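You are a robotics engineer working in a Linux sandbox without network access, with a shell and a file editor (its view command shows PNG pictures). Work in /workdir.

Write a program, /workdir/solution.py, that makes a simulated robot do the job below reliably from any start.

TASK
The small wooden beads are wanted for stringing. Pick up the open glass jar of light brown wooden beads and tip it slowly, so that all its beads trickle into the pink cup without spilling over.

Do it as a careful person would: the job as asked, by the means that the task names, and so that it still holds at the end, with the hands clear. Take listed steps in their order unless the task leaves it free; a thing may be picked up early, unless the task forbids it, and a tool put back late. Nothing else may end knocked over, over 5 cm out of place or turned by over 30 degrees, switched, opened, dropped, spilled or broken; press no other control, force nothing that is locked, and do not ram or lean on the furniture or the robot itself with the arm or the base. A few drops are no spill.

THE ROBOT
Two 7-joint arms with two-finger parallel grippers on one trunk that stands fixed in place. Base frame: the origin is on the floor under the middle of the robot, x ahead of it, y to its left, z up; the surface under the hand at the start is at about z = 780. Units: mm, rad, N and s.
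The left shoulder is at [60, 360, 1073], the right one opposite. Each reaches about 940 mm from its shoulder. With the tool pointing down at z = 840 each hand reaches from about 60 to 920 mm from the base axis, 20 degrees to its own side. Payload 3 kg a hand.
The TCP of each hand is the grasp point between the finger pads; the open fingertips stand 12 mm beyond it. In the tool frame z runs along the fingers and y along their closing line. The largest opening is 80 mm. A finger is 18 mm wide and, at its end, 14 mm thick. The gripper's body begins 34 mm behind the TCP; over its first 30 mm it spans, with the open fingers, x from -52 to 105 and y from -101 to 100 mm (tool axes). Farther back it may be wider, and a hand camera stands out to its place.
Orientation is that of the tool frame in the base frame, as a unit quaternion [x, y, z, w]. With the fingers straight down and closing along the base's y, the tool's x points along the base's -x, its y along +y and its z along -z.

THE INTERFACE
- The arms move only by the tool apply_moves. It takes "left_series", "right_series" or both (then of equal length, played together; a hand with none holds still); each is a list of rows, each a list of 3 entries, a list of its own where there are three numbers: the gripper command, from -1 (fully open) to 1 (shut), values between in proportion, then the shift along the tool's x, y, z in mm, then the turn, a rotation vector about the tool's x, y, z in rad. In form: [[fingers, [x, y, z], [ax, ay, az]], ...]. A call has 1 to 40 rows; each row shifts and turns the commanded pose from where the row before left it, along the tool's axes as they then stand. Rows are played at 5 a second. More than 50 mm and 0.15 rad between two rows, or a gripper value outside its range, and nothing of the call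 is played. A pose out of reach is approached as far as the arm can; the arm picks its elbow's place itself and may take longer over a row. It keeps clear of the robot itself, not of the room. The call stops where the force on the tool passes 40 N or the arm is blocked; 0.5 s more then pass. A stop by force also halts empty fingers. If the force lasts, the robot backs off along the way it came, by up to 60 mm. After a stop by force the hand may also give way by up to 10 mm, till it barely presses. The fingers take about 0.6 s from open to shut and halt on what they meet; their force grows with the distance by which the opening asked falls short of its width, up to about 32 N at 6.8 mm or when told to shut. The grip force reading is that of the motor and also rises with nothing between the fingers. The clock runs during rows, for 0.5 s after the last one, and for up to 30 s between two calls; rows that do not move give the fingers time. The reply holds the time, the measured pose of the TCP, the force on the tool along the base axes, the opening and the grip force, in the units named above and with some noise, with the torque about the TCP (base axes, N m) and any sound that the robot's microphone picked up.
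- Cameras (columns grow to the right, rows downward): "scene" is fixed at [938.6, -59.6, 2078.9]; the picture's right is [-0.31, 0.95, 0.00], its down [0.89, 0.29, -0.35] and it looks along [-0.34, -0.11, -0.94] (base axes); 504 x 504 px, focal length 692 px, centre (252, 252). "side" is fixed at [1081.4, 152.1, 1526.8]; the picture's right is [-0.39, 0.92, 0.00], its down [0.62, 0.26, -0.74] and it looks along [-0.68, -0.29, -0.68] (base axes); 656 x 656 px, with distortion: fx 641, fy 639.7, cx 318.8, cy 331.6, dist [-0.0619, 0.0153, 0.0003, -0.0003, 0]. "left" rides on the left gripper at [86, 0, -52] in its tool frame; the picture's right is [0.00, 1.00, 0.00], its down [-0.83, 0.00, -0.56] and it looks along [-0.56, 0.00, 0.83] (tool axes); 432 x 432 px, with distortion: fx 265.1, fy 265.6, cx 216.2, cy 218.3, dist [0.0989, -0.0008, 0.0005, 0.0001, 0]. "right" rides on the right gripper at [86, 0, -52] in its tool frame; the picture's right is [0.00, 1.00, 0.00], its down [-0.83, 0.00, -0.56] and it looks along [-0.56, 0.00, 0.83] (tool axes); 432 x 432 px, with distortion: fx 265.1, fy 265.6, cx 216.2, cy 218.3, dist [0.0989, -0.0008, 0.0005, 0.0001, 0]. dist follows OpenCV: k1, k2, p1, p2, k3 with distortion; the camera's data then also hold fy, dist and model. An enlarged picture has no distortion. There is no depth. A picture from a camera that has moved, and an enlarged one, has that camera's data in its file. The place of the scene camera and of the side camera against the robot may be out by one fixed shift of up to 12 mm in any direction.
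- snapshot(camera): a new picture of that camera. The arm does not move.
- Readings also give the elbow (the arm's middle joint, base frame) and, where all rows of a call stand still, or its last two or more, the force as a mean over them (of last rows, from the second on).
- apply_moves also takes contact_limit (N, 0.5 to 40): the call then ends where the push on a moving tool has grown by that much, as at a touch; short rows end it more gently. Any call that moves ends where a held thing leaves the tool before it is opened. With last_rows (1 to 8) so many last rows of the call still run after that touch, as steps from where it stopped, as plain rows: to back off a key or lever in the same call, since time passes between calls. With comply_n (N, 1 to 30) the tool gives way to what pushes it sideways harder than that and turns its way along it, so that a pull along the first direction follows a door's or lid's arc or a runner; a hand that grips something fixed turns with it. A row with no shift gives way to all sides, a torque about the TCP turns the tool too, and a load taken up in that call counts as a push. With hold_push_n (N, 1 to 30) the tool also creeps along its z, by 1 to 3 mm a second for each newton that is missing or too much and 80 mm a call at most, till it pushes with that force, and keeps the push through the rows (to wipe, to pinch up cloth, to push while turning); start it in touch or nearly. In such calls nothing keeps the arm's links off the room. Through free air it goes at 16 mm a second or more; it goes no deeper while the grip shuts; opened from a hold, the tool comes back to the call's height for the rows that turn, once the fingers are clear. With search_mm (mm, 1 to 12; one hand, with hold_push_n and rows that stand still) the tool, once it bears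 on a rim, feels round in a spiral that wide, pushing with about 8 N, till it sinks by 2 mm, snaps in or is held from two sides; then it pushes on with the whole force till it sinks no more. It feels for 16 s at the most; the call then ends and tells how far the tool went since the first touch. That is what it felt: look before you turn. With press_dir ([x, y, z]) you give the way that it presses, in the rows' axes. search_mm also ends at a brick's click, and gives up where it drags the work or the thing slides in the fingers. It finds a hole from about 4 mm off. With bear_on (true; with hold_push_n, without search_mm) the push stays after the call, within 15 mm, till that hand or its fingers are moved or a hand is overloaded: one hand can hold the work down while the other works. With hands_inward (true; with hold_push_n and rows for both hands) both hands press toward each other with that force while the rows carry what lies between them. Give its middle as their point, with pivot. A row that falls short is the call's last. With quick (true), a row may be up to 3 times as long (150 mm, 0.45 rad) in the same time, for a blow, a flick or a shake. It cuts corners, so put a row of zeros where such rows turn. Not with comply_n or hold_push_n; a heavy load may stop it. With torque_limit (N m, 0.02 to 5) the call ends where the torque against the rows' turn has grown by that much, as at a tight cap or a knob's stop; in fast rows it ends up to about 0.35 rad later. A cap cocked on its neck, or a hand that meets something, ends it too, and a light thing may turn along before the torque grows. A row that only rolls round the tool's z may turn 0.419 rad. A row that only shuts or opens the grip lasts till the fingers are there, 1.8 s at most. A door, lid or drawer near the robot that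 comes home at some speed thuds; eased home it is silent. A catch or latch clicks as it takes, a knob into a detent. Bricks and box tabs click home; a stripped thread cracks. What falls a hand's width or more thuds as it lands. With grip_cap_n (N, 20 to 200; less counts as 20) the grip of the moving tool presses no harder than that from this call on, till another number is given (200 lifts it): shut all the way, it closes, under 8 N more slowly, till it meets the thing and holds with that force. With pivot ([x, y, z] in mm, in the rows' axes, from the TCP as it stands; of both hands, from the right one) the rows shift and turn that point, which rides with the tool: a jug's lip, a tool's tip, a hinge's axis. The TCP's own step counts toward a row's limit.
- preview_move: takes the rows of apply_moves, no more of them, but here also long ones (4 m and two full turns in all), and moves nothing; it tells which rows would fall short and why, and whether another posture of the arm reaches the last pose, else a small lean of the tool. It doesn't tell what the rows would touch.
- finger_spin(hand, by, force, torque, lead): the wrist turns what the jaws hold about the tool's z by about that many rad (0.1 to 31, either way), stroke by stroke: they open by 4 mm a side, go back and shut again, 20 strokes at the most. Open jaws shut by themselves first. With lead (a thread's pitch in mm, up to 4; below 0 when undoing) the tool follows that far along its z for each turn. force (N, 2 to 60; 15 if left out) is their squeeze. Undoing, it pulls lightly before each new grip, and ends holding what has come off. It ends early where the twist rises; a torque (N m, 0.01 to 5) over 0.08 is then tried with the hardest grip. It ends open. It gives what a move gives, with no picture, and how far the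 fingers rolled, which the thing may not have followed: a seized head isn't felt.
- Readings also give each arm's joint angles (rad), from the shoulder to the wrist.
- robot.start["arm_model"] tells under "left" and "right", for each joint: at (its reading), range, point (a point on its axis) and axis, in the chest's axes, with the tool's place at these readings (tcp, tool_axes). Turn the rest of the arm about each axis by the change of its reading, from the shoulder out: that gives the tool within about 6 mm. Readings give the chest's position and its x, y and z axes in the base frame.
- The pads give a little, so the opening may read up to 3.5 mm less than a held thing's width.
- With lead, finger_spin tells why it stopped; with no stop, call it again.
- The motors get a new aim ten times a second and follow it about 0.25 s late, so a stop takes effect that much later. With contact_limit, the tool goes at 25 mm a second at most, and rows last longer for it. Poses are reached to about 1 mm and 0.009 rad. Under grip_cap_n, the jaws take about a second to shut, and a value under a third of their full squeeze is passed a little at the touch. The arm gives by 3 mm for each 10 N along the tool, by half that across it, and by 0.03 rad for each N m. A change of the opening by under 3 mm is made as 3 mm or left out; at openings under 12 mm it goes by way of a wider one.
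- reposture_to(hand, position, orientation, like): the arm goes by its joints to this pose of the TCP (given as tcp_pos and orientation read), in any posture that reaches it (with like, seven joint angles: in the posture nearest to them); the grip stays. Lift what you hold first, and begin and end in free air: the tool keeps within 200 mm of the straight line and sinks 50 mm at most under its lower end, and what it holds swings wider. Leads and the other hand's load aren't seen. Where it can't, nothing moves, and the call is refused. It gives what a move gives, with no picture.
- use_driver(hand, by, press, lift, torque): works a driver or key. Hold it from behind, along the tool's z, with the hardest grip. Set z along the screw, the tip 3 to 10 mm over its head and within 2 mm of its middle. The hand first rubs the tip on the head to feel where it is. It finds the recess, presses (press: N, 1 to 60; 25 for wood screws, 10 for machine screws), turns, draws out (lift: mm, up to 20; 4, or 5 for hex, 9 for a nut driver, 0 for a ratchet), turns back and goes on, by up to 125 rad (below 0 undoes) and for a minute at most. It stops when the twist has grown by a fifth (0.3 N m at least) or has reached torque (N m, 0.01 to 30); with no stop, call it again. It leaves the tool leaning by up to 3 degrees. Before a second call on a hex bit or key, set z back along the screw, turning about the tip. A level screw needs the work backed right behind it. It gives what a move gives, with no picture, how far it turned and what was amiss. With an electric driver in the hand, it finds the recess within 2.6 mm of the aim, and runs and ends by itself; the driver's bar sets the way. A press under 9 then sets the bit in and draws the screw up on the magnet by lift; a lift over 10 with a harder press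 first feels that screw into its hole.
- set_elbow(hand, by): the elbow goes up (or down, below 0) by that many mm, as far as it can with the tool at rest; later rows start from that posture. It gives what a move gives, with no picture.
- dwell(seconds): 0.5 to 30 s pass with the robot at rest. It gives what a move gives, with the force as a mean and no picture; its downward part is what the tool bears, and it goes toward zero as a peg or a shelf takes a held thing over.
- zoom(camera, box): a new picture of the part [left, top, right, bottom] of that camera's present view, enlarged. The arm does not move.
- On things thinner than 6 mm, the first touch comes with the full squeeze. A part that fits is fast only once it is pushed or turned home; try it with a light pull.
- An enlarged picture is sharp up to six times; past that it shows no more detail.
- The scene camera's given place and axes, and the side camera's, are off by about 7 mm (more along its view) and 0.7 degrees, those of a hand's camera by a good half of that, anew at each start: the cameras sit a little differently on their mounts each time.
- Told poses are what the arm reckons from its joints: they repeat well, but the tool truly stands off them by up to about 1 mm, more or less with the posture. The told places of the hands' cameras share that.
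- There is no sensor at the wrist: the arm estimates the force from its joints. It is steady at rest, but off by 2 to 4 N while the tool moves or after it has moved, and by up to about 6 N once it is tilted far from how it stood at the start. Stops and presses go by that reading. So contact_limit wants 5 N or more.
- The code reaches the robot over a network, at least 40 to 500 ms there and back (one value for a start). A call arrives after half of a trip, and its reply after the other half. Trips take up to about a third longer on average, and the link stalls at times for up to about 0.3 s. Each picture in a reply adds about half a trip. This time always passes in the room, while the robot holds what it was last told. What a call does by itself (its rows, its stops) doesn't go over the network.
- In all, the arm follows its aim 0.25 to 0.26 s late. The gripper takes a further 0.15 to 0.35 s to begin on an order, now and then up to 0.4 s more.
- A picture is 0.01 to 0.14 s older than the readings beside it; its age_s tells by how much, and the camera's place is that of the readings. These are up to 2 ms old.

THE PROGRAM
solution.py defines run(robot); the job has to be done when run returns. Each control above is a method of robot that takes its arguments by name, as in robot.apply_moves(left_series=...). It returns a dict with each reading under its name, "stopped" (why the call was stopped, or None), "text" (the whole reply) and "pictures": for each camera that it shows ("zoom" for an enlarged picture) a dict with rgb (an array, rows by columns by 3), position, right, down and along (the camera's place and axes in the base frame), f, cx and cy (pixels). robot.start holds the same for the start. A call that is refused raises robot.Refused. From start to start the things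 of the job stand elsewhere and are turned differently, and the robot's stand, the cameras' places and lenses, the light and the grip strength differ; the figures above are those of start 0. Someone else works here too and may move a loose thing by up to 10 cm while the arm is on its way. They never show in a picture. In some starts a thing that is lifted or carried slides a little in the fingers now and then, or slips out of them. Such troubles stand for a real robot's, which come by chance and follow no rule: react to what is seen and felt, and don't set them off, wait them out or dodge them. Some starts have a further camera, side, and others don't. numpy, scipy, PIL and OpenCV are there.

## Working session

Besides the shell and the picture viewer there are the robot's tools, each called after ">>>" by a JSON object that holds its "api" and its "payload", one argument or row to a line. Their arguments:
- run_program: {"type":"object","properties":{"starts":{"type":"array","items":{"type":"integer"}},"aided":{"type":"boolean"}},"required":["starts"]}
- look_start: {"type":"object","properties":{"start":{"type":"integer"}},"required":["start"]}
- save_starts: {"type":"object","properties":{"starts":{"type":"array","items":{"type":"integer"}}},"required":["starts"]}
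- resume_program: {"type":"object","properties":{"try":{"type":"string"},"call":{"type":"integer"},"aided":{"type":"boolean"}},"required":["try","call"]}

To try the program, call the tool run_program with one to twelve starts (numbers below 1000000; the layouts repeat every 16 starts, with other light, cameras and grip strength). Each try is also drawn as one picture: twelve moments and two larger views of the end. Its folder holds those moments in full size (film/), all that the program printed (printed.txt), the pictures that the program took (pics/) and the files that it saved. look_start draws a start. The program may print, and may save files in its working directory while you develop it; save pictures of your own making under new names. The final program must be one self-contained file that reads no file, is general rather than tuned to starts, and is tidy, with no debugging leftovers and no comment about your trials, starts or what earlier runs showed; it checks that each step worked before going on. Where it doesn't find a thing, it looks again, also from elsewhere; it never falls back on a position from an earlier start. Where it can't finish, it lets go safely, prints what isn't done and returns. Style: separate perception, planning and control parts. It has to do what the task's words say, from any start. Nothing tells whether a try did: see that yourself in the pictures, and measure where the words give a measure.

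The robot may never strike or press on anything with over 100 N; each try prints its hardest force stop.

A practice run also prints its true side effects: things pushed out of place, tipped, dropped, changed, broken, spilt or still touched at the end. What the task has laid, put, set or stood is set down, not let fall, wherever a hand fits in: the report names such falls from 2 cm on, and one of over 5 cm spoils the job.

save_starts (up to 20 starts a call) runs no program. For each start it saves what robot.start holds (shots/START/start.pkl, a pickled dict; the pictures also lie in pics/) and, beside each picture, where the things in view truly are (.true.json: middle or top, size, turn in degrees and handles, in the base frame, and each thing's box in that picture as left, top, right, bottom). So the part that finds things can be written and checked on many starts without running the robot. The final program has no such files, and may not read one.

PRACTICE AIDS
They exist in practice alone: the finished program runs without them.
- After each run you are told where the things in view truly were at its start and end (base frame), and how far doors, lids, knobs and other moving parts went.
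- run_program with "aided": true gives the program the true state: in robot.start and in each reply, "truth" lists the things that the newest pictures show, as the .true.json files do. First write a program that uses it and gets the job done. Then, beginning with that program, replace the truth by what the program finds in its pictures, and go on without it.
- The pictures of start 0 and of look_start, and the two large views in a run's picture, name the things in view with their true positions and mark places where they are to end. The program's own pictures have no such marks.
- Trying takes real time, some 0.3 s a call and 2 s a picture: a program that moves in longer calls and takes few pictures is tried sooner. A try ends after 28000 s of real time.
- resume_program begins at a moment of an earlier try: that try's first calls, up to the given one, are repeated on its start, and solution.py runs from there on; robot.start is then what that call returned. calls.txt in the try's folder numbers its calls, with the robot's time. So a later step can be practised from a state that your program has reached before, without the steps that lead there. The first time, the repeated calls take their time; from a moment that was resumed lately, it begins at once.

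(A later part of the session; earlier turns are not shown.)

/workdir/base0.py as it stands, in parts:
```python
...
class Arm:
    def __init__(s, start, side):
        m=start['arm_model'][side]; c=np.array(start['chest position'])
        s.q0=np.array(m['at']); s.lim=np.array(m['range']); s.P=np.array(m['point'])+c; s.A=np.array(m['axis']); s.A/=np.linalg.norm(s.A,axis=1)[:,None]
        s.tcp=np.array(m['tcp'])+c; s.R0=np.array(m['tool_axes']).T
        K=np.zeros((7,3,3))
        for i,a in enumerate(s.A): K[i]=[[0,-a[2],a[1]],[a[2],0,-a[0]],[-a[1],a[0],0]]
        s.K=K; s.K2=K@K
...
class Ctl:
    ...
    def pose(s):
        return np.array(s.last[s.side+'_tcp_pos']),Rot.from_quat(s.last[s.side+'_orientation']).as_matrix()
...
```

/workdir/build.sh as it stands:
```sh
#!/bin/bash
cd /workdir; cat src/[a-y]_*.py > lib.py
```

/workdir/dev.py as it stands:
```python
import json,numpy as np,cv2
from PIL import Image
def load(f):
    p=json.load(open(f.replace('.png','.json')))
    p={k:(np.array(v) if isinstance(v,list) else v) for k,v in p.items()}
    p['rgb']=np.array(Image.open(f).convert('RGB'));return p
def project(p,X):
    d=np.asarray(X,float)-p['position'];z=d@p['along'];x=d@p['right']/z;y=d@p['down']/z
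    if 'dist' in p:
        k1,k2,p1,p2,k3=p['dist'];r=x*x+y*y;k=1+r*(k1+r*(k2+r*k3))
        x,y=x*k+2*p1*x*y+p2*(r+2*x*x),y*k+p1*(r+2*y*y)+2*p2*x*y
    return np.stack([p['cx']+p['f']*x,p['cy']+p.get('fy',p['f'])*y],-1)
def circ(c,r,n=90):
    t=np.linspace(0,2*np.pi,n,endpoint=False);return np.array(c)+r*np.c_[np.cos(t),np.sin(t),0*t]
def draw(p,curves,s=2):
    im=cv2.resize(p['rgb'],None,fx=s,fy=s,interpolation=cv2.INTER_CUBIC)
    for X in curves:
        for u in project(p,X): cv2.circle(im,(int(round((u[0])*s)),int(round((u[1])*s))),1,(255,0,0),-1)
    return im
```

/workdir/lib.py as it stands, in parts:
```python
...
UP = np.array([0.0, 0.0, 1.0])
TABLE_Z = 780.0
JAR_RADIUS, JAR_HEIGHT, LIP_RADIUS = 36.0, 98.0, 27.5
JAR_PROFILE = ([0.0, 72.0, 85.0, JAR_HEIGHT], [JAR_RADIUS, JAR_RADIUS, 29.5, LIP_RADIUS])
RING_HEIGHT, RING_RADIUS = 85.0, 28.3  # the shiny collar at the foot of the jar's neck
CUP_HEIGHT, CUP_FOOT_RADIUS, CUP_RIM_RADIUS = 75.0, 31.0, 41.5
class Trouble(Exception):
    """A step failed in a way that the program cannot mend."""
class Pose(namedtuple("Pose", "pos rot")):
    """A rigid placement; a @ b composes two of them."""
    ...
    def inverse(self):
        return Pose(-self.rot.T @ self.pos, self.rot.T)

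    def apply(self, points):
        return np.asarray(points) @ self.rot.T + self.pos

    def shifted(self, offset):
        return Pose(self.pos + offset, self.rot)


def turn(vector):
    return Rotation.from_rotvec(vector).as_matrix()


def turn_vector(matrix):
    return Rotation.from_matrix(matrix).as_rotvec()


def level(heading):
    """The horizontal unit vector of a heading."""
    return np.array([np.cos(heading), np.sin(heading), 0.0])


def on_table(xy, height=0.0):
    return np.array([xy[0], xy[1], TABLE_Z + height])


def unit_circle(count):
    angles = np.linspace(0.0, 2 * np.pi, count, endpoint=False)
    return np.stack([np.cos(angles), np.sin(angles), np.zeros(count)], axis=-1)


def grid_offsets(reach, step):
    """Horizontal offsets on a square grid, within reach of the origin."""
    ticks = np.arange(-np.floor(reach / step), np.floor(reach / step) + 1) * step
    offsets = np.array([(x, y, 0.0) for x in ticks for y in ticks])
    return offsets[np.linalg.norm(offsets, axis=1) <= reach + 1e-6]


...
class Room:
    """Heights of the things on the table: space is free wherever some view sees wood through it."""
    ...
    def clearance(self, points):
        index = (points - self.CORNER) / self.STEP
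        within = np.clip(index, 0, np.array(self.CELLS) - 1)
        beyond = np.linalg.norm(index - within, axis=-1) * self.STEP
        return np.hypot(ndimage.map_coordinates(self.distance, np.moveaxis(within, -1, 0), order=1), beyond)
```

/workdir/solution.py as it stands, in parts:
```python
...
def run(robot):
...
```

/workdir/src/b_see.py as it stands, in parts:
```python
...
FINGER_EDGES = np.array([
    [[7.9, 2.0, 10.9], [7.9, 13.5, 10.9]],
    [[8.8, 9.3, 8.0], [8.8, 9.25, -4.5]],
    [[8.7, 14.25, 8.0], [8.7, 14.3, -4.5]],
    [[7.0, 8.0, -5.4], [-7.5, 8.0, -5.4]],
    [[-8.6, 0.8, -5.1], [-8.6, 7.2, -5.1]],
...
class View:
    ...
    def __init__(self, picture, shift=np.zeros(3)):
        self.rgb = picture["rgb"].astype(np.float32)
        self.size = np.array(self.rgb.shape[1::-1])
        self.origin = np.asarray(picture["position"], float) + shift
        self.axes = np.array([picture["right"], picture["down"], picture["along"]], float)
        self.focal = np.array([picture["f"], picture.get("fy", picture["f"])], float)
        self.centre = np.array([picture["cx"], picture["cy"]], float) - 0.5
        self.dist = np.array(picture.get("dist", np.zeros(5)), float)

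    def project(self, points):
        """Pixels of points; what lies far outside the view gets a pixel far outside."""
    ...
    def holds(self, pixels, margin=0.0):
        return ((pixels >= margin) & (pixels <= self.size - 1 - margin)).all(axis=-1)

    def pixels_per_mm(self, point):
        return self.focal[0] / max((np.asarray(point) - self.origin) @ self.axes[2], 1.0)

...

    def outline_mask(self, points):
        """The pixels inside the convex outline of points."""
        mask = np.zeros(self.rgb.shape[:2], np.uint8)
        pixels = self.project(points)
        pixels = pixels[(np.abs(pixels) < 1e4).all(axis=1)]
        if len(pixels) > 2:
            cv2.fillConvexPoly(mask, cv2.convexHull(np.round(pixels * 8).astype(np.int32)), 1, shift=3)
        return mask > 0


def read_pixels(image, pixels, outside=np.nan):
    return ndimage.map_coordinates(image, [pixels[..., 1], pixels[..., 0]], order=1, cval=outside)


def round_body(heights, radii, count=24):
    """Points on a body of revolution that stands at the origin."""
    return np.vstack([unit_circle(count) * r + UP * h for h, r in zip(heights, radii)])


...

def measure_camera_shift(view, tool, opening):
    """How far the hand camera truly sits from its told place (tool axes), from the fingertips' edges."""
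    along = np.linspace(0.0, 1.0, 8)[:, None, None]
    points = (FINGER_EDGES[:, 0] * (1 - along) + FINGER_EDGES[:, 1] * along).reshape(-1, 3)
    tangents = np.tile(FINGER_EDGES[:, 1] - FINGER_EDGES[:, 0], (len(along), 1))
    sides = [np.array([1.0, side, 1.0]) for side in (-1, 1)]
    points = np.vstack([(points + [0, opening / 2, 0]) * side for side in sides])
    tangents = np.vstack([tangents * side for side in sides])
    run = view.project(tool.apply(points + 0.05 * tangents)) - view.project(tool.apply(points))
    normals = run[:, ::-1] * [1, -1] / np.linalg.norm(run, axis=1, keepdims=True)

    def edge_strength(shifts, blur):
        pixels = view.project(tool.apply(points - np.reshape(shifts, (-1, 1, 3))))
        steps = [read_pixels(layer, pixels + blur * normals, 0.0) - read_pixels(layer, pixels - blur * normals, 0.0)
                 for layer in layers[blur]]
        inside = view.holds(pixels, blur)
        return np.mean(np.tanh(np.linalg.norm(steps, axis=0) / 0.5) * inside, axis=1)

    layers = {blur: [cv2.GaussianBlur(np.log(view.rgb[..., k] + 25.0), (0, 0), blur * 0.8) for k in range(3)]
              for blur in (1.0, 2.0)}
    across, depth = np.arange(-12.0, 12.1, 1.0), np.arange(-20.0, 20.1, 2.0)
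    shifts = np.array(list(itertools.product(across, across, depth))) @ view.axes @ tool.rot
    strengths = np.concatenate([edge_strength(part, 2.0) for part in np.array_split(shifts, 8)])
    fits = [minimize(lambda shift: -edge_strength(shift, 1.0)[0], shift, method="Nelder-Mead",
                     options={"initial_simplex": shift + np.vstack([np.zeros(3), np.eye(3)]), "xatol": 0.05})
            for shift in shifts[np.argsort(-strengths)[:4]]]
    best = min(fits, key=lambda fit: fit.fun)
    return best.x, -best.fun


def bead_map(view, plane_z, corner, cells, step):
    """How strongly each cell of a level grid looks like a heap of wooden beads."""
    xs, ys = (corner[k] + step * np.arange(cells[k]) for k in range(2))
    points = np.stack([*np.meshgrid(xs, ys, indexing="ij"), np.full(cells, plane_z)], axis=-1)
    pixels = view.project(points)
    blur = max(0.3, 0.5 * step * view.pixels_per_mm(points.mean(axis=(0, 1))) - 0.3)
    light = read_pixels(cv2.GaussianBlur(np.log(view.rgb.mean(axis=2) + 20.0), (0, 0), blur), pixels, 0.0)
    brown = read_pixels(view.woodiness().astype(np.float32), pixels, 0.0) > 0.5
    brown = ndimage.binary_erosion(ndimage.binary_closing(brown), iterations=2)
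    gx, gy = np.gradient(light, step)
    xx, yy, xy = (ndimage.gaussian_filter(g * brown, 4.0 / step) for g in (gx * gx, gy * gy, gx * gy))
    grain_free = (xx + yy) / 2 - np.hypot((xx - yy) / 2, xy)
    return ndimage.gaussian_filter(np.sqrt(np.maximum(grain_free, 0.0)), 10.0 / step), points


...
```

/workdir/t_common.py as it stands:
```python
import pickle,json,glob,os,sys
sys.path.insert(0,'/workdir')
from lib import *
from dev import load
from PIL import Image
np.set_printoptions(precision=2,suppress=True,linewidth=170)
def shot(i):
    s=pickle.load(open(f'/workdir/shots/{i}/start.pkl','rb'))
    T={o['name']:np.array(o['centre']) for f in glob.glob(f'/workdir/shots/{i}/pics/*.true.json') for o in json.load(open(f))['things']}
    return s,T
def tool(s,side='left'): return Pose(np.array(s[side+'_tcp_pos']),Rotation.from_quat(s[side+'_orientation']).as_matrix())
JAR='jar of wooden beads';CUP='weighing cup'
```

View /workdir/view/a.png

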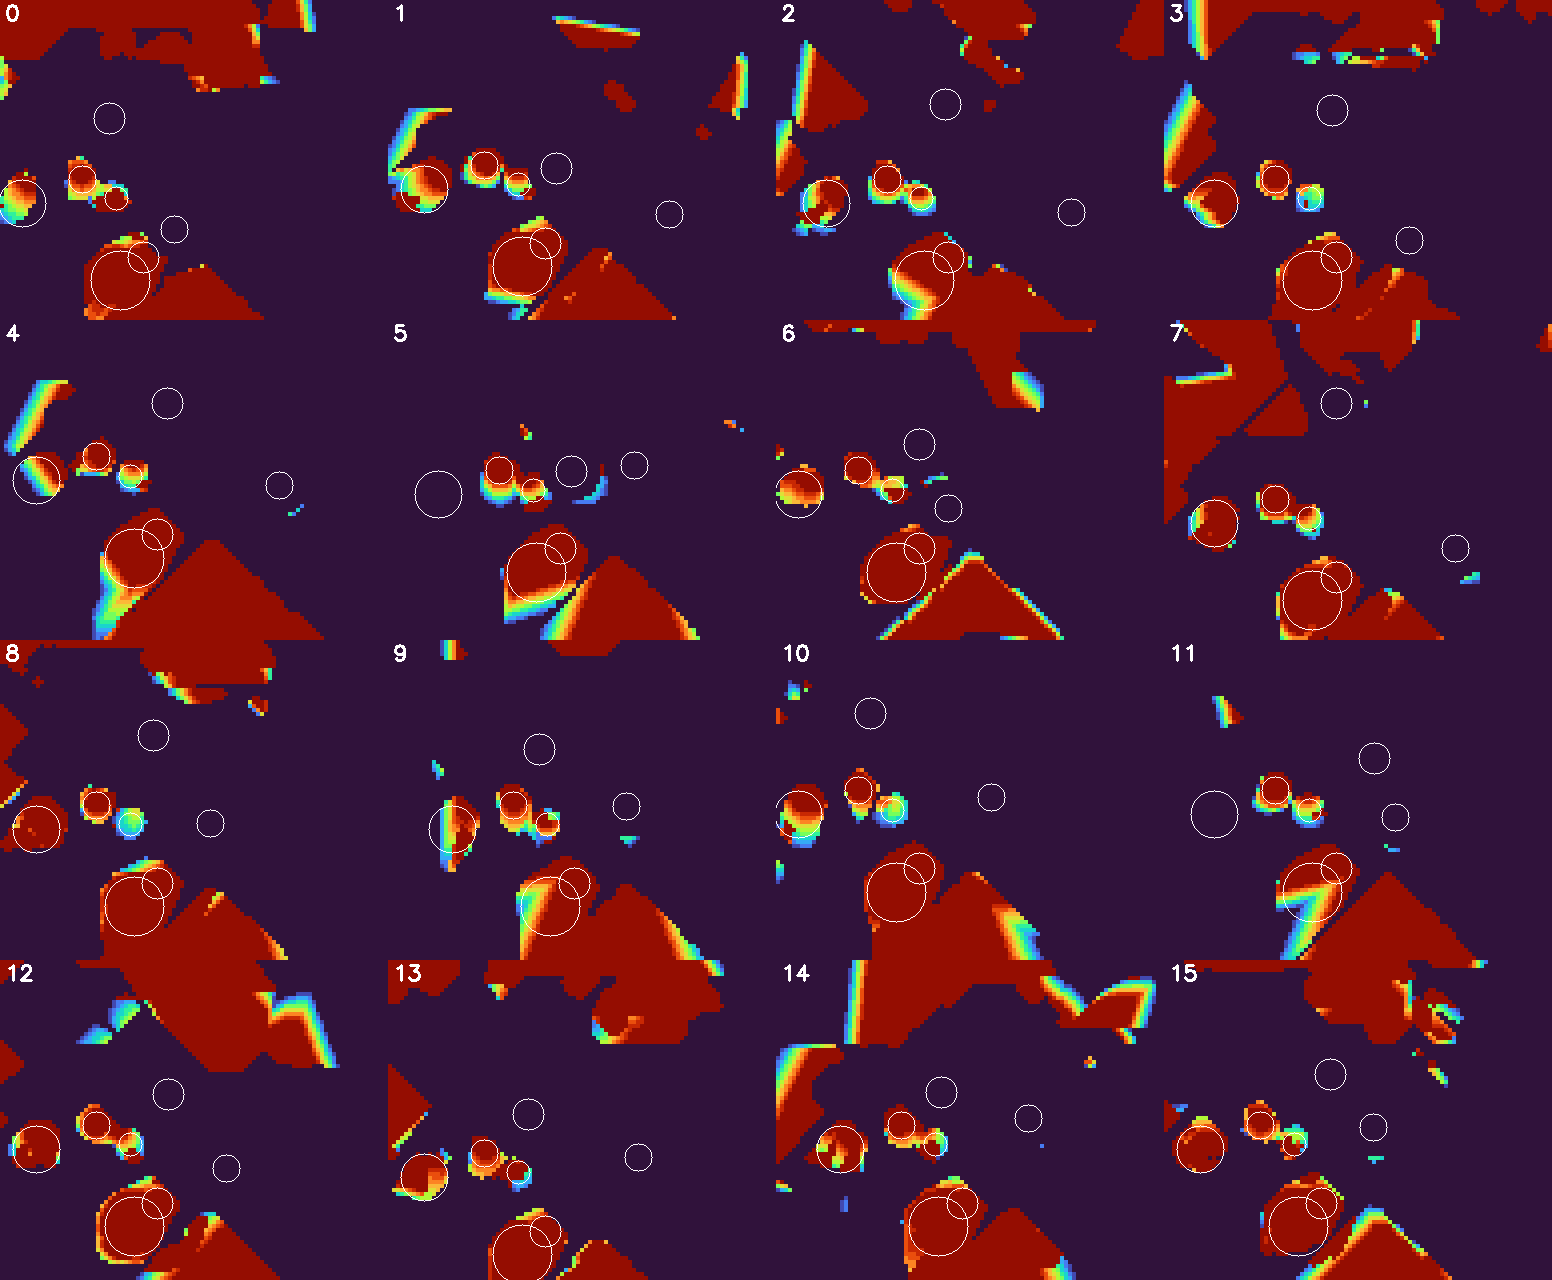

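```bash
cd /workdir; python3 - <<'E'
s=open('src/b_see.py').read()
a=s.index('def measure_camera_shift');b=s.index('def bead_map')
new='''def jar_body(jar, slack=0.0):
    return jar.apply(round_body(JAR_PROFILE[0], np.array(JAR_PROFILE[1]) + slack))


def standing_jar(xy, heading=0.0):
    """The jar's pose: origin under its foot, z along its axis, x away from the hand that takes it."""
    return Pose(on_table(xy), turn(UP * heading))


def unit_normals(run):
    return run[..., ::-1] * [1, -1] / np.maximum(np.linalg.norm(run, axis=-1, keepdims=True), 1e-9)


def climb(score, starts, step):
    """The best of the local maxima of score near starts, as (place, score)."""
    simplex = np.vstack([np.zeros(len(starts[0])), np.eye(len(starts[0]))]) * step
    fits = [minimize(lambda place: -score(place), start, method="Nelder-Mead",
                     options={"initial_simplex": start + simplex, "xatol": 0.05, "fatol": 1e-3}) for start in starts]
    best = min(fits, key=lambda fit: fit.fun)
    return best.x, float(-best.fun)


def measure_camera_shift(view, tool, opening):
    """How far the hand camera truly sits from its told place (tool axes), from the fingertips' edges."""
    along = np.linspace(0.0, 1.0, 8)[:, None, None]
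    points = (FINGER_EDGES[:, 0] * (1 - along) + FINGER_EDGES[:, 1] * along).reshape(-1, 3)
    tangents = np.tile(FINGER_EDGES[:, 1] - FINGER_EDGES[:, 0], (len(along), 1))
    sides = [np.array([1.0, side, 1.0]) for side in (-1, 1)]
    points = np.vstack([(points + [0, opening / 2, 0]) * side for side in sides])
    tangents = np.vstack([tangents * side for side in sides])
    normals = unit_normals(view.project(tool.apply(points + 0.05 * tangents)) - view.project(tool.apply(points)))

    def score(shifts, blur):
        pixels = view.project(tool.apply(points - np.reshape(shifts, (-1, 1, 3))))
        return view.edge_strength(pixels, normals, blur, 0.5).mean(axis=1)

    across, depth = np.arange(-12.0, 12.1, 1.0), np.arange(-20.0, 20.1, 2.0)
    shifts = np.array(list(itertools.product(across, across, depth))) @ view.axes @ tool.rot
    scores = np.concatenate([score(part, 2.0) for part in np.array_split(shifts, 8)])
    return climb(lambda shift: score(shift, 1.0)[0], shifts[np.argsort(-scores)[:4]], 1.0)


'''
s=s[:a]+new+s[b:]
s=s.replace('''        self.dist = np.array(picture.get("dist", np.zeros(5)), float)
''','''        self.dist = np.array(picture.get("dist", np.zeros(5)), float)
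        self.log_layers = {}
''')
s=s.replace('''    def outline_mask(self''','''    def edge_strength(self, pixels, normals, blur, full):
        """0 to 1: how much the colour changes across each pixel along its normal (full counts as strong)."""
        if blur not in self.log_layers:
            self.log_layers[blur] = cv2.split(cv2.GaussianBlur(np.log(self.rgb + 25.0), (0, 0), 0.8 * blur))
        steps = [read_pixels(layer, pixels + blur * normals, 0.0) - read_pixels(layer, pixels - blur * normals, 0.0)
                 for layer in self.log_layers[blur]]
        return np.tanh(np.linalg.norm(steps, axis=0) / full) * self.holds(pixels, blur)

    def outline_mask(self''')
open('src/b_see.py','w').write(s)
E
cat > src/d_ring.py <<'E'


RING = unit_circle(48) * RING_RADIUS + UP * RING_HEIGHT
RING_HALF_WIDTH = 1.4


def ring_band(view, rings):
    """For rings (as points along the second last axis): pixels, outward normals, half widths in pixels."""
    pixels = view.project(rings)
    normals = unit_normals(np.roll(pixels, -1, axis=-2) - np.roll(pixels, 1, axis=-2))
    outward = ((pixels - pixels.mean(axis=-2, keepdims=True)) * normals).sum(axis=-1, keepdims=True)
    depth = np.maximum((rings - view.origin) @ view.axes[2], 1.0)
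    return pixels, normals * np.sign(outward), (RING_HALF_WIDTH * view.focal[0] / depth)[..., None]


def ring_edge_score(view, rings, blur):
    """0 to 1: how well the picture's edges follow the outer and inner edge of the jar's collar."""
    pixels, normals, half = ring_band(view, rings)
    outer = view.edge_strength(pixels + half * normals, normals, blur, 0.35)
    inner = view.edge_strength(pixels - half * normals, normals, blur, 0.35)
    return (0.65 * outer + 0.35 * inner).mean(axis=-1)


def ring_colour_score(view, warmth, rings):
    """0 to 1: how well a cold band between warm wood or beads follows the jar's collar."""
    pixels, normals, half = ring_band(view, rings)
    reach = (1.4 * half + 1.5) * normals
    beside = np.minimum(read_pixels(warmth, pixels + reach, -1.0), read_pixels(warmth, pixels - reach, -1.0))
    return np.tanh(np.maximum(beside - read_pixels(warmth, pixels, 1.0), 0.0) / 0.04).mean(axis=-1)


def find_standing_jar(view, near, reach):
    """The open jar upright on the table within reach of near, by its collar: (xy, score) or None."""
    warmth = view.warmth(max(0.7, 0.6 * view.pixels_per_mm(on_table(near, RING_HEIGHT))))
    places = on_table(near) + grid_offsets(reach, 1.5)
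    scores = np.concatenate([ring_colour_score(view, warmth, part[:, None] + RING[::2])
                             for part in np.array_split(places, 1 + len(places) // 4000)])
    xy, colour = climb(lambda place: ring_colour_score(view, warmth, on_table(place) + RING),
                       places[np.argsort(-scores)[:3], :2], 1.0)
    if colour < 0.3:
        return None
    if view.pixels_per_mm(on_table(xy, RING_HEIGHT)) > 1.2:
        xy, _ = climb(lambda place: ring_edge_score(view, on_table(place) + RING, 1.0)
                      + ring_colour_score(view, warmth, on_table(place) + RING), [xy], 0.5)
    return xy, colour


def slid_hold(hold, slide):
    """The jar's pose in the tool after it slid (along tool x, along tool z) and pivoted between the pads."""
    along_x, along_z, pivot_deg = slide
    return Pose(np.array([along_x, 0.0, along_z]), turn([0.0, np.radians(pivot_deg), 0.0])) @ hold


def measure_hold(view, tool, hold, wide):
    """The jar's pose in the tool, searched about hold, with the score of its collar's edges."""
    def rings(slides):
        return np.array([(tool @ slid_hold(hold, slide)).apply(RING) for slide in slides])

    starts = np.zeros((1, 3))
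    if wide:
        slides = np.array(list(itertools.product(np.arange(-30.0, 21.0, 2.0), np.arange(-12.0, 13.0, 1.5),
                                                 np.arange(-24.0, 25.0, 6.0))))
        starts = np.vstack([starts, slides[np.argsort(-ring_edge_score(view, rings(slides), 2.0))[:6]]])
    slide, score = climb(lambda slide: ring_edge_score(view, rings([slide]), 1.5)[0], starts, 0.7)
    return slid_hold(hold, slide), score
E
cat > src/f_plan.py <<'E'


# ----------------------------------------------------------------------------------------
# Planning
# ----------------------------------------------------------------------------------------

GRIP_HEIGHT, GRIP_SHORT, GRIP_PITCH = 62.0, 6.0, np.radians(15.0)
# Where the hand stops to look on its way to the jar: (back from the grip, above it).
APPROACH = ((200.0, 230.0), (160.0, 100.0), (115.0, 25.0), (62.0, 0.0))
SIDE_POSTURE = np.array([0.1, 0.5, 0.1, 2.0, 1.8, 1.1, 0.5])
CARRY_HEIGHT = 40.0
LAST_TILT_DEG = 152.0
# The low point of the jar's lip over the tilt: how far short of the cup's middle, how high over the table.
LIP_TILTS_DEG = (0.0, 25.0, 45.0, 60.0, 75.0, 90.0, 105.0, 125.0, 160.0)
LIP_SHORT = (78.0, 62.0, 42.0, 24.0, 14.0, 12.0, 12.0, 12.0, 10.0)
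LIP_HEIGHT = (138.0, 134.0, 127.0, 119.0, 109.0, 98.0, 91.0, 90.0, 94.0)


def box_points(centre, half, axes=np.eye(3), step=9.0):
    """Points on the faces of a box."""
    ticks = [np.linspace(-h, h, int(2 * h / step) + 2) for h in half]
    points = np.array(list(itertools.product(*ticks)))
    return np.array(centre) + points[np.isclose(np.abs(points), half).any(axis=1)] @ axes


HAND_POINTS = np.vstack([
    box_points((0, 0, -67), (28, 102, 33)),
    box_points((-41, 0, -52), (11, 17, 20)),
    box_points((92, 0, -61), (14, 14, 12), np.array([[0, 1, 0], [-0.83, 0, -0.56], [-0.56, 0, 0.83]])),
    box_points((0, 0, -115), (25, 102, 15), step=14.0),
    round_body(np.arange(-205.0, -99.0, 15.0), [48.0] * 8, 16),
    *[box_points((0, side * 45, 3), (9, 7, 9)) for side in (-1, 1)],
    *[box_points((0, side * 55, -20), (10, 11, 14)) for side in (-1, 1)],
])
JAR_POINTS = round_body(np.linspace(0, JAR_HEIGHT, 15), np.interp(np.linspace(0, JAR_HEIGHT, 15), *JAR_PROFILE))


def planned_hold():
    """The jar's pose in the tool as it is taken: from the side, the fingers dipping a little."""
    fingers = np.array([np.cos(GRIP_PITCH), 0.0, -np.sin(GRIP_PITCH)])
    closing = np.array([0.0, -1.0, 0.0])
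    tool_in_jar = Pose(np.array([-GRIP_SHORT, 0.0, GRIP_HEIGHT]),
                       np.column_stack([np.cross(closing, fingers), closing, fingers]))
    return tool_in_jar.inverse()


def approach_pose(xy, heading, back=0.0, above=0.0):
    return (standing_jar(xy, heading) @ planned_hold().inverse()).shifted(UP * above - level(heading) * back)


def between(start, goal, shares):
    swing = turn_vector(goal.rot @ start.rot.T)
    return [Pose(start.pos + (goal.pos - start.pos) * share, turn(swing * share) @ start.rot) for share in shares]


def gap(start, goal):
    """The distance and the angle from one pose to another."""
    return np.linalg.norm(goal.pos - start.pos), np.linalg.norm(turn_vector(goal.rot @ start.rot.T))


def subdivide(poses, step=35.0, swing=0.2):
    """The path through poses in steps no longer than given."""
    path = [poses[0]]
    for goal in poses[1:]:
        distance, angle = gap(path[-1], goal)
        count = int(np.ceil(max(distance / step, angle / swing, 1.0)))
        path += between(path[-1], goal, np.arange(1, count + 1) / count)
    return path


def cup_clearance(points, xy):
    height = points[..., 2] - TABLE_Z
    wall = np.interp(height, [0.0, CUP_HEIGHT], [CUP_FOOT_RADIUS, CUP_RIM_RADIUS])
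    outside, above = np.linalg.norm(points[..., :2] - xy, axis=-1) - wall, height - CUP_HEIGHT
    return np.minimum(np.maximum(outside, above), 0.0) + np.hypot(np.maximum(outside, 0.0), np.maximum(above, 0.0))


class Arm:
    """Kinematics of one arm; it follows a path with the least joint motion, as its controller does."""

    STRAIGHT_ELBOW = 0.47
    LINK_RADIUS = 70.0

    def __init__(self, start, side):
        model = start["arm_model"][side]
        chest = Pose(np.array(start["chest position"], float), np.array(start["chest axes"], float).T)
        self.rest = np.array(model["at"], float)
        self.limits = np.array(model["range"], float)
        self.limits[3, 0] = max(self.limits[3, 0], self.STRAIGHT_ELBOW)
        self.points = chest.apply(model["point"])
        axes = np.array(model["axis"], float) @ chest.rot.T
        self.axes = axes / np.linalg.norm(axes, axis=1, keepdims=True)
        self.tool = chest @ Pose(np.array(model["tcp"], float), np.array(model["tool_axes"], float).T)

    def bearing(self, xy):
        """The heading from the shoulder to a place."""
        return np.arctan2(xy[1] - self.points[0, 1], xy[0] - self.points[0, 0])

    def forward(self, joints):
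        """The tool's pose, and a point on each joint's axis with that axis."""
        link, points, axes = Pose(np.zeros(3), np.eye(3)), [], []
        for point, axis, spin in zip(self.points, self.axes, turn(self.axes * (joints - self.rest)[:, None])):
            points.append(link.apply(point))
            axes.append(link.rot @ axis)
            link = link @ Pose(point - spin @ point, spin)
        return link @ self.tool, np.array(points), np.array(axes)

    def solve(self, goal, joints, rounds=8):
        """Joint angles near the given ones that reach goal, or None."""
        for _ in range(rounds):
            tool, points, axes = self.forward(joints)
            error = np.concatenate([(goal.pos - tool.pos) / 300.0, turn_vector(goal.rot @ tool.rot.T)])
            size = np.linalg.norm(error)
            if size < 3e-3:
                return joints
            jacobian = np.vstack([np.cross(axes, tool.pos - points).T / 300.0, axes.T])
            step = np.linalg.solve(jacobian @ jacobian.T + 1e-3 * np.eye(6), error * min(1.0, 0.4 / size))
            joints = np.clip(joints + jacobian.T @ step, *self.limits.T)
        return None

    def follow(self, path, joints):
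        """The joint angles along a path, or None where it leaves the arm's reach."""
        track = []
        for goal in path:
            joints = self.solve(goal, joints)
            if joints is None:
                return None
            track.append(joints)
        return np.array(track)

    def margin(self, track):
        return np.minimum(track - self.limits[:, 0], self.limits[:, 1] - track).min()

    def spine(self, joints):
        """Points along the forearm and the wrist."""
        tool, points, _ = self.forward(joints)
        return np.vstack([np.linspace(points[3], points[4], 6), tool.apply([[0.0, 0.0, -220.0]])])


class Pour(namedtuple("Pour", "heading skew swing rise")):
    """A way to tip the jar over the cup.

    The hand starts along heading and the jar tips toward heading + skew. That direction
    swings on by swing as the tilt grows, so that the wrist's roll does most of the work.
    rise lifts the early part over things that stand near.
    """

    def jar_pose(self, cup, tilt_deg):
        heading = self.heading + self.swing * np.clip((tilt_deg - 30.0) / (LAST_TILT_DEG - 30.0), 0.0, 1.0)
        toward = level(heading + self.skew)
        rot = turn(np.cross(UP, toward) * np.radians(tilt_deg)) @ turn(UP * heading)
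        height = np.interp(tilt_deg, LIP_TILTS_DEG, LIP_HEIGHT) + np.interp(tilt_deg, [20.0, 90.0], [self.rise, 0.0])
        lip = on_table(cup, height) - toward * np.interp(tilt_deg, LIP_TILTS_DEG, LIP_SHORT)
        return Pose(lip - rot @ (level(self.skew) * LIP_RADIUS + UP * JAR_HEIGHT), rot)


class Planner:
    """Chooses among ways to take and to tip the jar, by room to the things and to the joints' limits."""

    def __init__(self, arm, room):
        self.arm, self.room = arm, room

    def rate(self, path, joints, cup, hold=None):
        """(merit, room in mm, joint margin) of a path of the tool; the merit is below 0 where it won't do."""
        track = self.arm.follow(path, joints)
        if track is None:
            return -np.inf, 0.0, 0.0
        shape = HAND_POINTS if hold is None else np.vstack([HAND_POINTS, hold.apply(JAR_POINTS)])
        points = np.array([pose.apply(shape) for pose in path])
        spine = np.array([self.arm.spine(joints) for joints in track[::2]])
        hard = min(cup_clearance(points, cup).min() + (0.0 if hold is None else 8.0),
                   points[:, :len(HAND_POINTS), 2].min() - TABLE_Z + 12.0,
                   cup_clearance(spine, cup).min() - Arm.LINK_RADIUS)
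        mapped = self.room.clearance(points[:, ::3])
        soft = min(mapped.min(), self.room.clearance(spine).min() - Arm.LINK_RADIUS)
        margin = self.arm.margin(track)
        if hard < 10.0 or margin < 0.08:
            return -1.0, hard, margin
        intrusion = (mapped < 5.0).mean()
        merit = min(hard, 25.0) / 25.0 + np.clip(soft, 0.0, 25.0) / 12.0 + min(margin, 0.5) / 0.5
        return merit + np.exp(-200.0 * intrusion), min(hard, soft), margin

    def grasp(self, jar, cup):
        """The hand's heading for taking the jar, and the arm's posture at the first look."""
        options = []
        for offset_deg in np.arange(-85.0, -9.0, 5.0):
            heading = self.arm.bearing(jar) + np.radians(offset_deg)
            stops = [approach_pose(jar, heading, *stop) for stop in (*APPROACH, (0.0, 0.0), (0.0, CARRY_HEIGHT))]
            posture = self.arm.solve(stops[0], SIDE_POSTURE, rounds=60)
            if posture is not None:
                merit, room, margin = self.rate(subdivide(stops), posture, cup)
                options.append((merit - abs(offset_deg + 42.0) / 200.0, heading, posture, room, margin))
        return self.best(options, "no way to take the jar from the side")

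    def pour(self, tool, joints, hold, cup):
        """A way to carry the held jar to the cup and tip it."""
        options = []
        for rise in (0.0, 45.0, 90.0):
            for offset, skew, swing in itertools.product((-35, -50, -65, -80), (-35, -45, -55), (-55, -80, -105)):
                pour = Pour(self.arm.bearing(cup) + np.radians(offset), np.radians(skew), np.radians(swing), rise)
                tilts = [pour.jar_pose(cup, tilt) @ hold.inverse() for tilt in np.linspace(0.0, LAST_TILT_DEG, 20)]
                merit, room, margin = self.rate(subdivide(carry_stops(tool, tilts[0]) + tilts[1:]), joints, cup, hold)
                options.append((merit - rise / 300.0 - abs(skew + 45) / 200.0, pour, room, margin))
            if max(option[0] for option in options) > 4.5:
                break
        return self.best(options, "no way to tip the jar over the cup")

    @staticmethod
    def best(options, complaint):
        options = [option for option in options if option[0] > 0.0]
        if not options:
            raise Trouble(complaint)
        return max(options, key=lambda option: option[0])


def carry_stops(start, goal):
    """Up first or down last, so that the way between two poses is level."""
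    height = max(start.pos[2], goal.pos[2])
    return [start, start.shifted(UP * (height - start.pos[2])), goal.shifted(UP * (height - goal.pos[2])), goal]
E
./build.sh; cat > /tmp/t4.py <<'E'
import sys; sys.path.insert(0,"/workdir")
from t_common import *
import time
def true_room(t):
    room=Room();P=room.points;f=np.zeros(room.CELLS,bool)
    for c,r,h in [(t[:2],36,101),(t[:2]+[49,85],31,15),(t[:2]+[60,-152],62,145),(t[:2]+[253,93],76,110),(t[:2]+[200,147],45,55)]:
        f|=(np.linalg.norm(P[...,:2]-c,axis=-1)<r+8)&(P[...,2]<780+h+8)
    room.distance=np.minimum(ndimage.distance_transform_edt(~f,10),150);return room
for i in range(16):
    s,T=shot(i);arm=Arm(s,'left');pl=Planner(arm,true_room(T['jar of turquoise glass beads']))
    jar,cup=T[JAR][:2],T[CUP][:2];t0=time.time()
    m,H,q,room,mar=pl.grasp(jar,cup)
    stops=[approach_pose(jar,H,*st) for st in (*APPROACH,(0,0),(0,40))]
    q2=arm.follow(subdivide(stops),q)[-1];t1=time.time()
    m2,pour,room2,mar2=pl.pour(stops[-1],q2,planned_hold(),cup)
    print(i,f'grasp {m:.2f} off {np.degrees(H-arm.bearing(jar)):.0f} room {room:.0f} mar {mar:.2f}',q,f'pour {m2:.2f} off {np.degrees(pour.heading-arm.bearing(cup)):.0f} skew {np.degrees(pour.skew):.0f} swing {np.degrees(pour.swing):.0f} rise {pour.rise} room {room2:.0f} mar {mar2:.2f}  t {t1-t0:.1f} {time.time()-t1:.1f}')
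E
python3 /tmp/t4.py
```

```text
0 grasp 5.05 off -35 room 32 mar 0.50 [0.14 0.36 0.09 1.86 1.74 0.88 0.95] pour 4.02 off -35 skew -45 swing -105 rise 0.0 room 14 mar 0.58  t 0.4 6.0
1 grasp 5.07 off -40 room 32 mar 0.81 [-0.13  0.09 -0.09  2.22  1.65  1.1   0.86] pour 4.96 off -35 skew -45 swing -105 rise 0.0 room 22 mar 0.77  t 0.4 1.3
2 grasp 5.07 off -40 room 32 mar 0.77 [-0.16  0.06 -0.12  2.27  1.65  1.11  0.85] pour 4.96 off -80 skew -45 swing -105 rise 0.0 room 22 mar 0.72  t 0.6 2.5
3 grasp 5.07 off -40 room 32 mar 0.68 [-0.03  0.3  -0.03  1.94  1.67  1.04  0.94] pour 4.96 off -65 skew -45 swing -105 rise 0.0 room 22 mar 0.77  t 0.5 1.5
4 grasp 5.07 off -45 room 32 mar 0.58 [-0.2  -0.1  -0.14  2.45  1.47  1.28  0.82] pour 4.96 off -80 skew -45 swing -105 rise 0.0 room 22 mar 0.82  t 0.3 1.5
5 grasp 5.07 off -45 room 32 mar 0.54 [-0.13 -0.13 -0.08  2.49  1.45  1.3   0.82] pour 4.96 off -35 skew -45 swing -105 rise 0.0 room 22 mar 0.77  t 0.3 1.3
6 grasp 5.07 off -40 room 32 mar 0.77 [0.11 0.21 0.09 2.06 1.65 1.04 0.9 ] pour 4.96 off -50 skew -45 swing -105 rise 0.0 room 22 mar 0.86  t 0.3 1.2
7 grasp 5.07 off -40 room 32 mar 0.85 [-0.14  0.16 -0.1   2.14  1.67  1.09  0.88] pour 4.96 off -35 skew -45 swing -105 rise 0.0 room 22 mar 0.68  t 0.3 1.6
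8 grasp 5.07 off -40 room 32 mar 0.79 [0.01 0.07 0.03 2.25 1.65 1.1  0.86] pour 4.96 off -80 skew -45 swing -105 rise 0.0 room 22 mar 0.67  t 0.3 1.3
9 grasp 5.07 off -40 room 32 mar 0.59 [-0.08 -0.09 -0.03  2.44  1.6   1.16  0.83] pour 4.31 off -35 skew -45 swing -80 rise 0.0 room 22 mar 0.21  t 0.3 5.5
10 grasp 5.07 off -40 room 32 mar 0.61 [-0.02 -0.07  0.02  2.42  1.61  1.15  0.83] pour 4.90 off -35 skew -45 swing -105 rise 0.0 room 22 mar 0.61  t 0.6 1.9
11 grasp 5.05 off -45 room 25 mar 0.78 [-0.06  0.07 -0.03  2.26  1.54  1.22  0.86] pour 4.96 off -80 skew -45 swing -55 rise 0.0 room 22 mar 0.78  t 0.5 2.1
12 grasp 5.07 off -40 room 32 mar 0.84 [-0.01  0.16  0.    2.13  1.66  1.07  0.88] pour 4.96 off -50 skew -45 swing -105 rise 0.0 room 22 mar 0.92  t 0.4 1.8
13 grasp 5.07 off -40 room 32 mar 0.76 [-0.08  0.05 -0.04  2.28  1.64  1.11  0.85] pour 4.96 off -35 skew -45 swing -105 rise 0.0 room 22 mar 0.75  t 0.6 1.3
14 grasp 5.07 off -40 room 32 mar 0.51 [-0.12 -0.17 -0.06  2.53  1.57  1.18  0.82] pour 4.96 off -50 skew -45 swing -80 rise 0.0 room 22 mar 0.68  t 0.4 1.5
15 grasp 5.07 off -40 room 32 mar 0.69 [ 0.   -0.01  0.03  2.35  1.63  1.13  0.84] pour 4.96 off -35 skew -45 swing -105 rise 0.0 room 22 mar 0.76  t 0.5 1.4
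```

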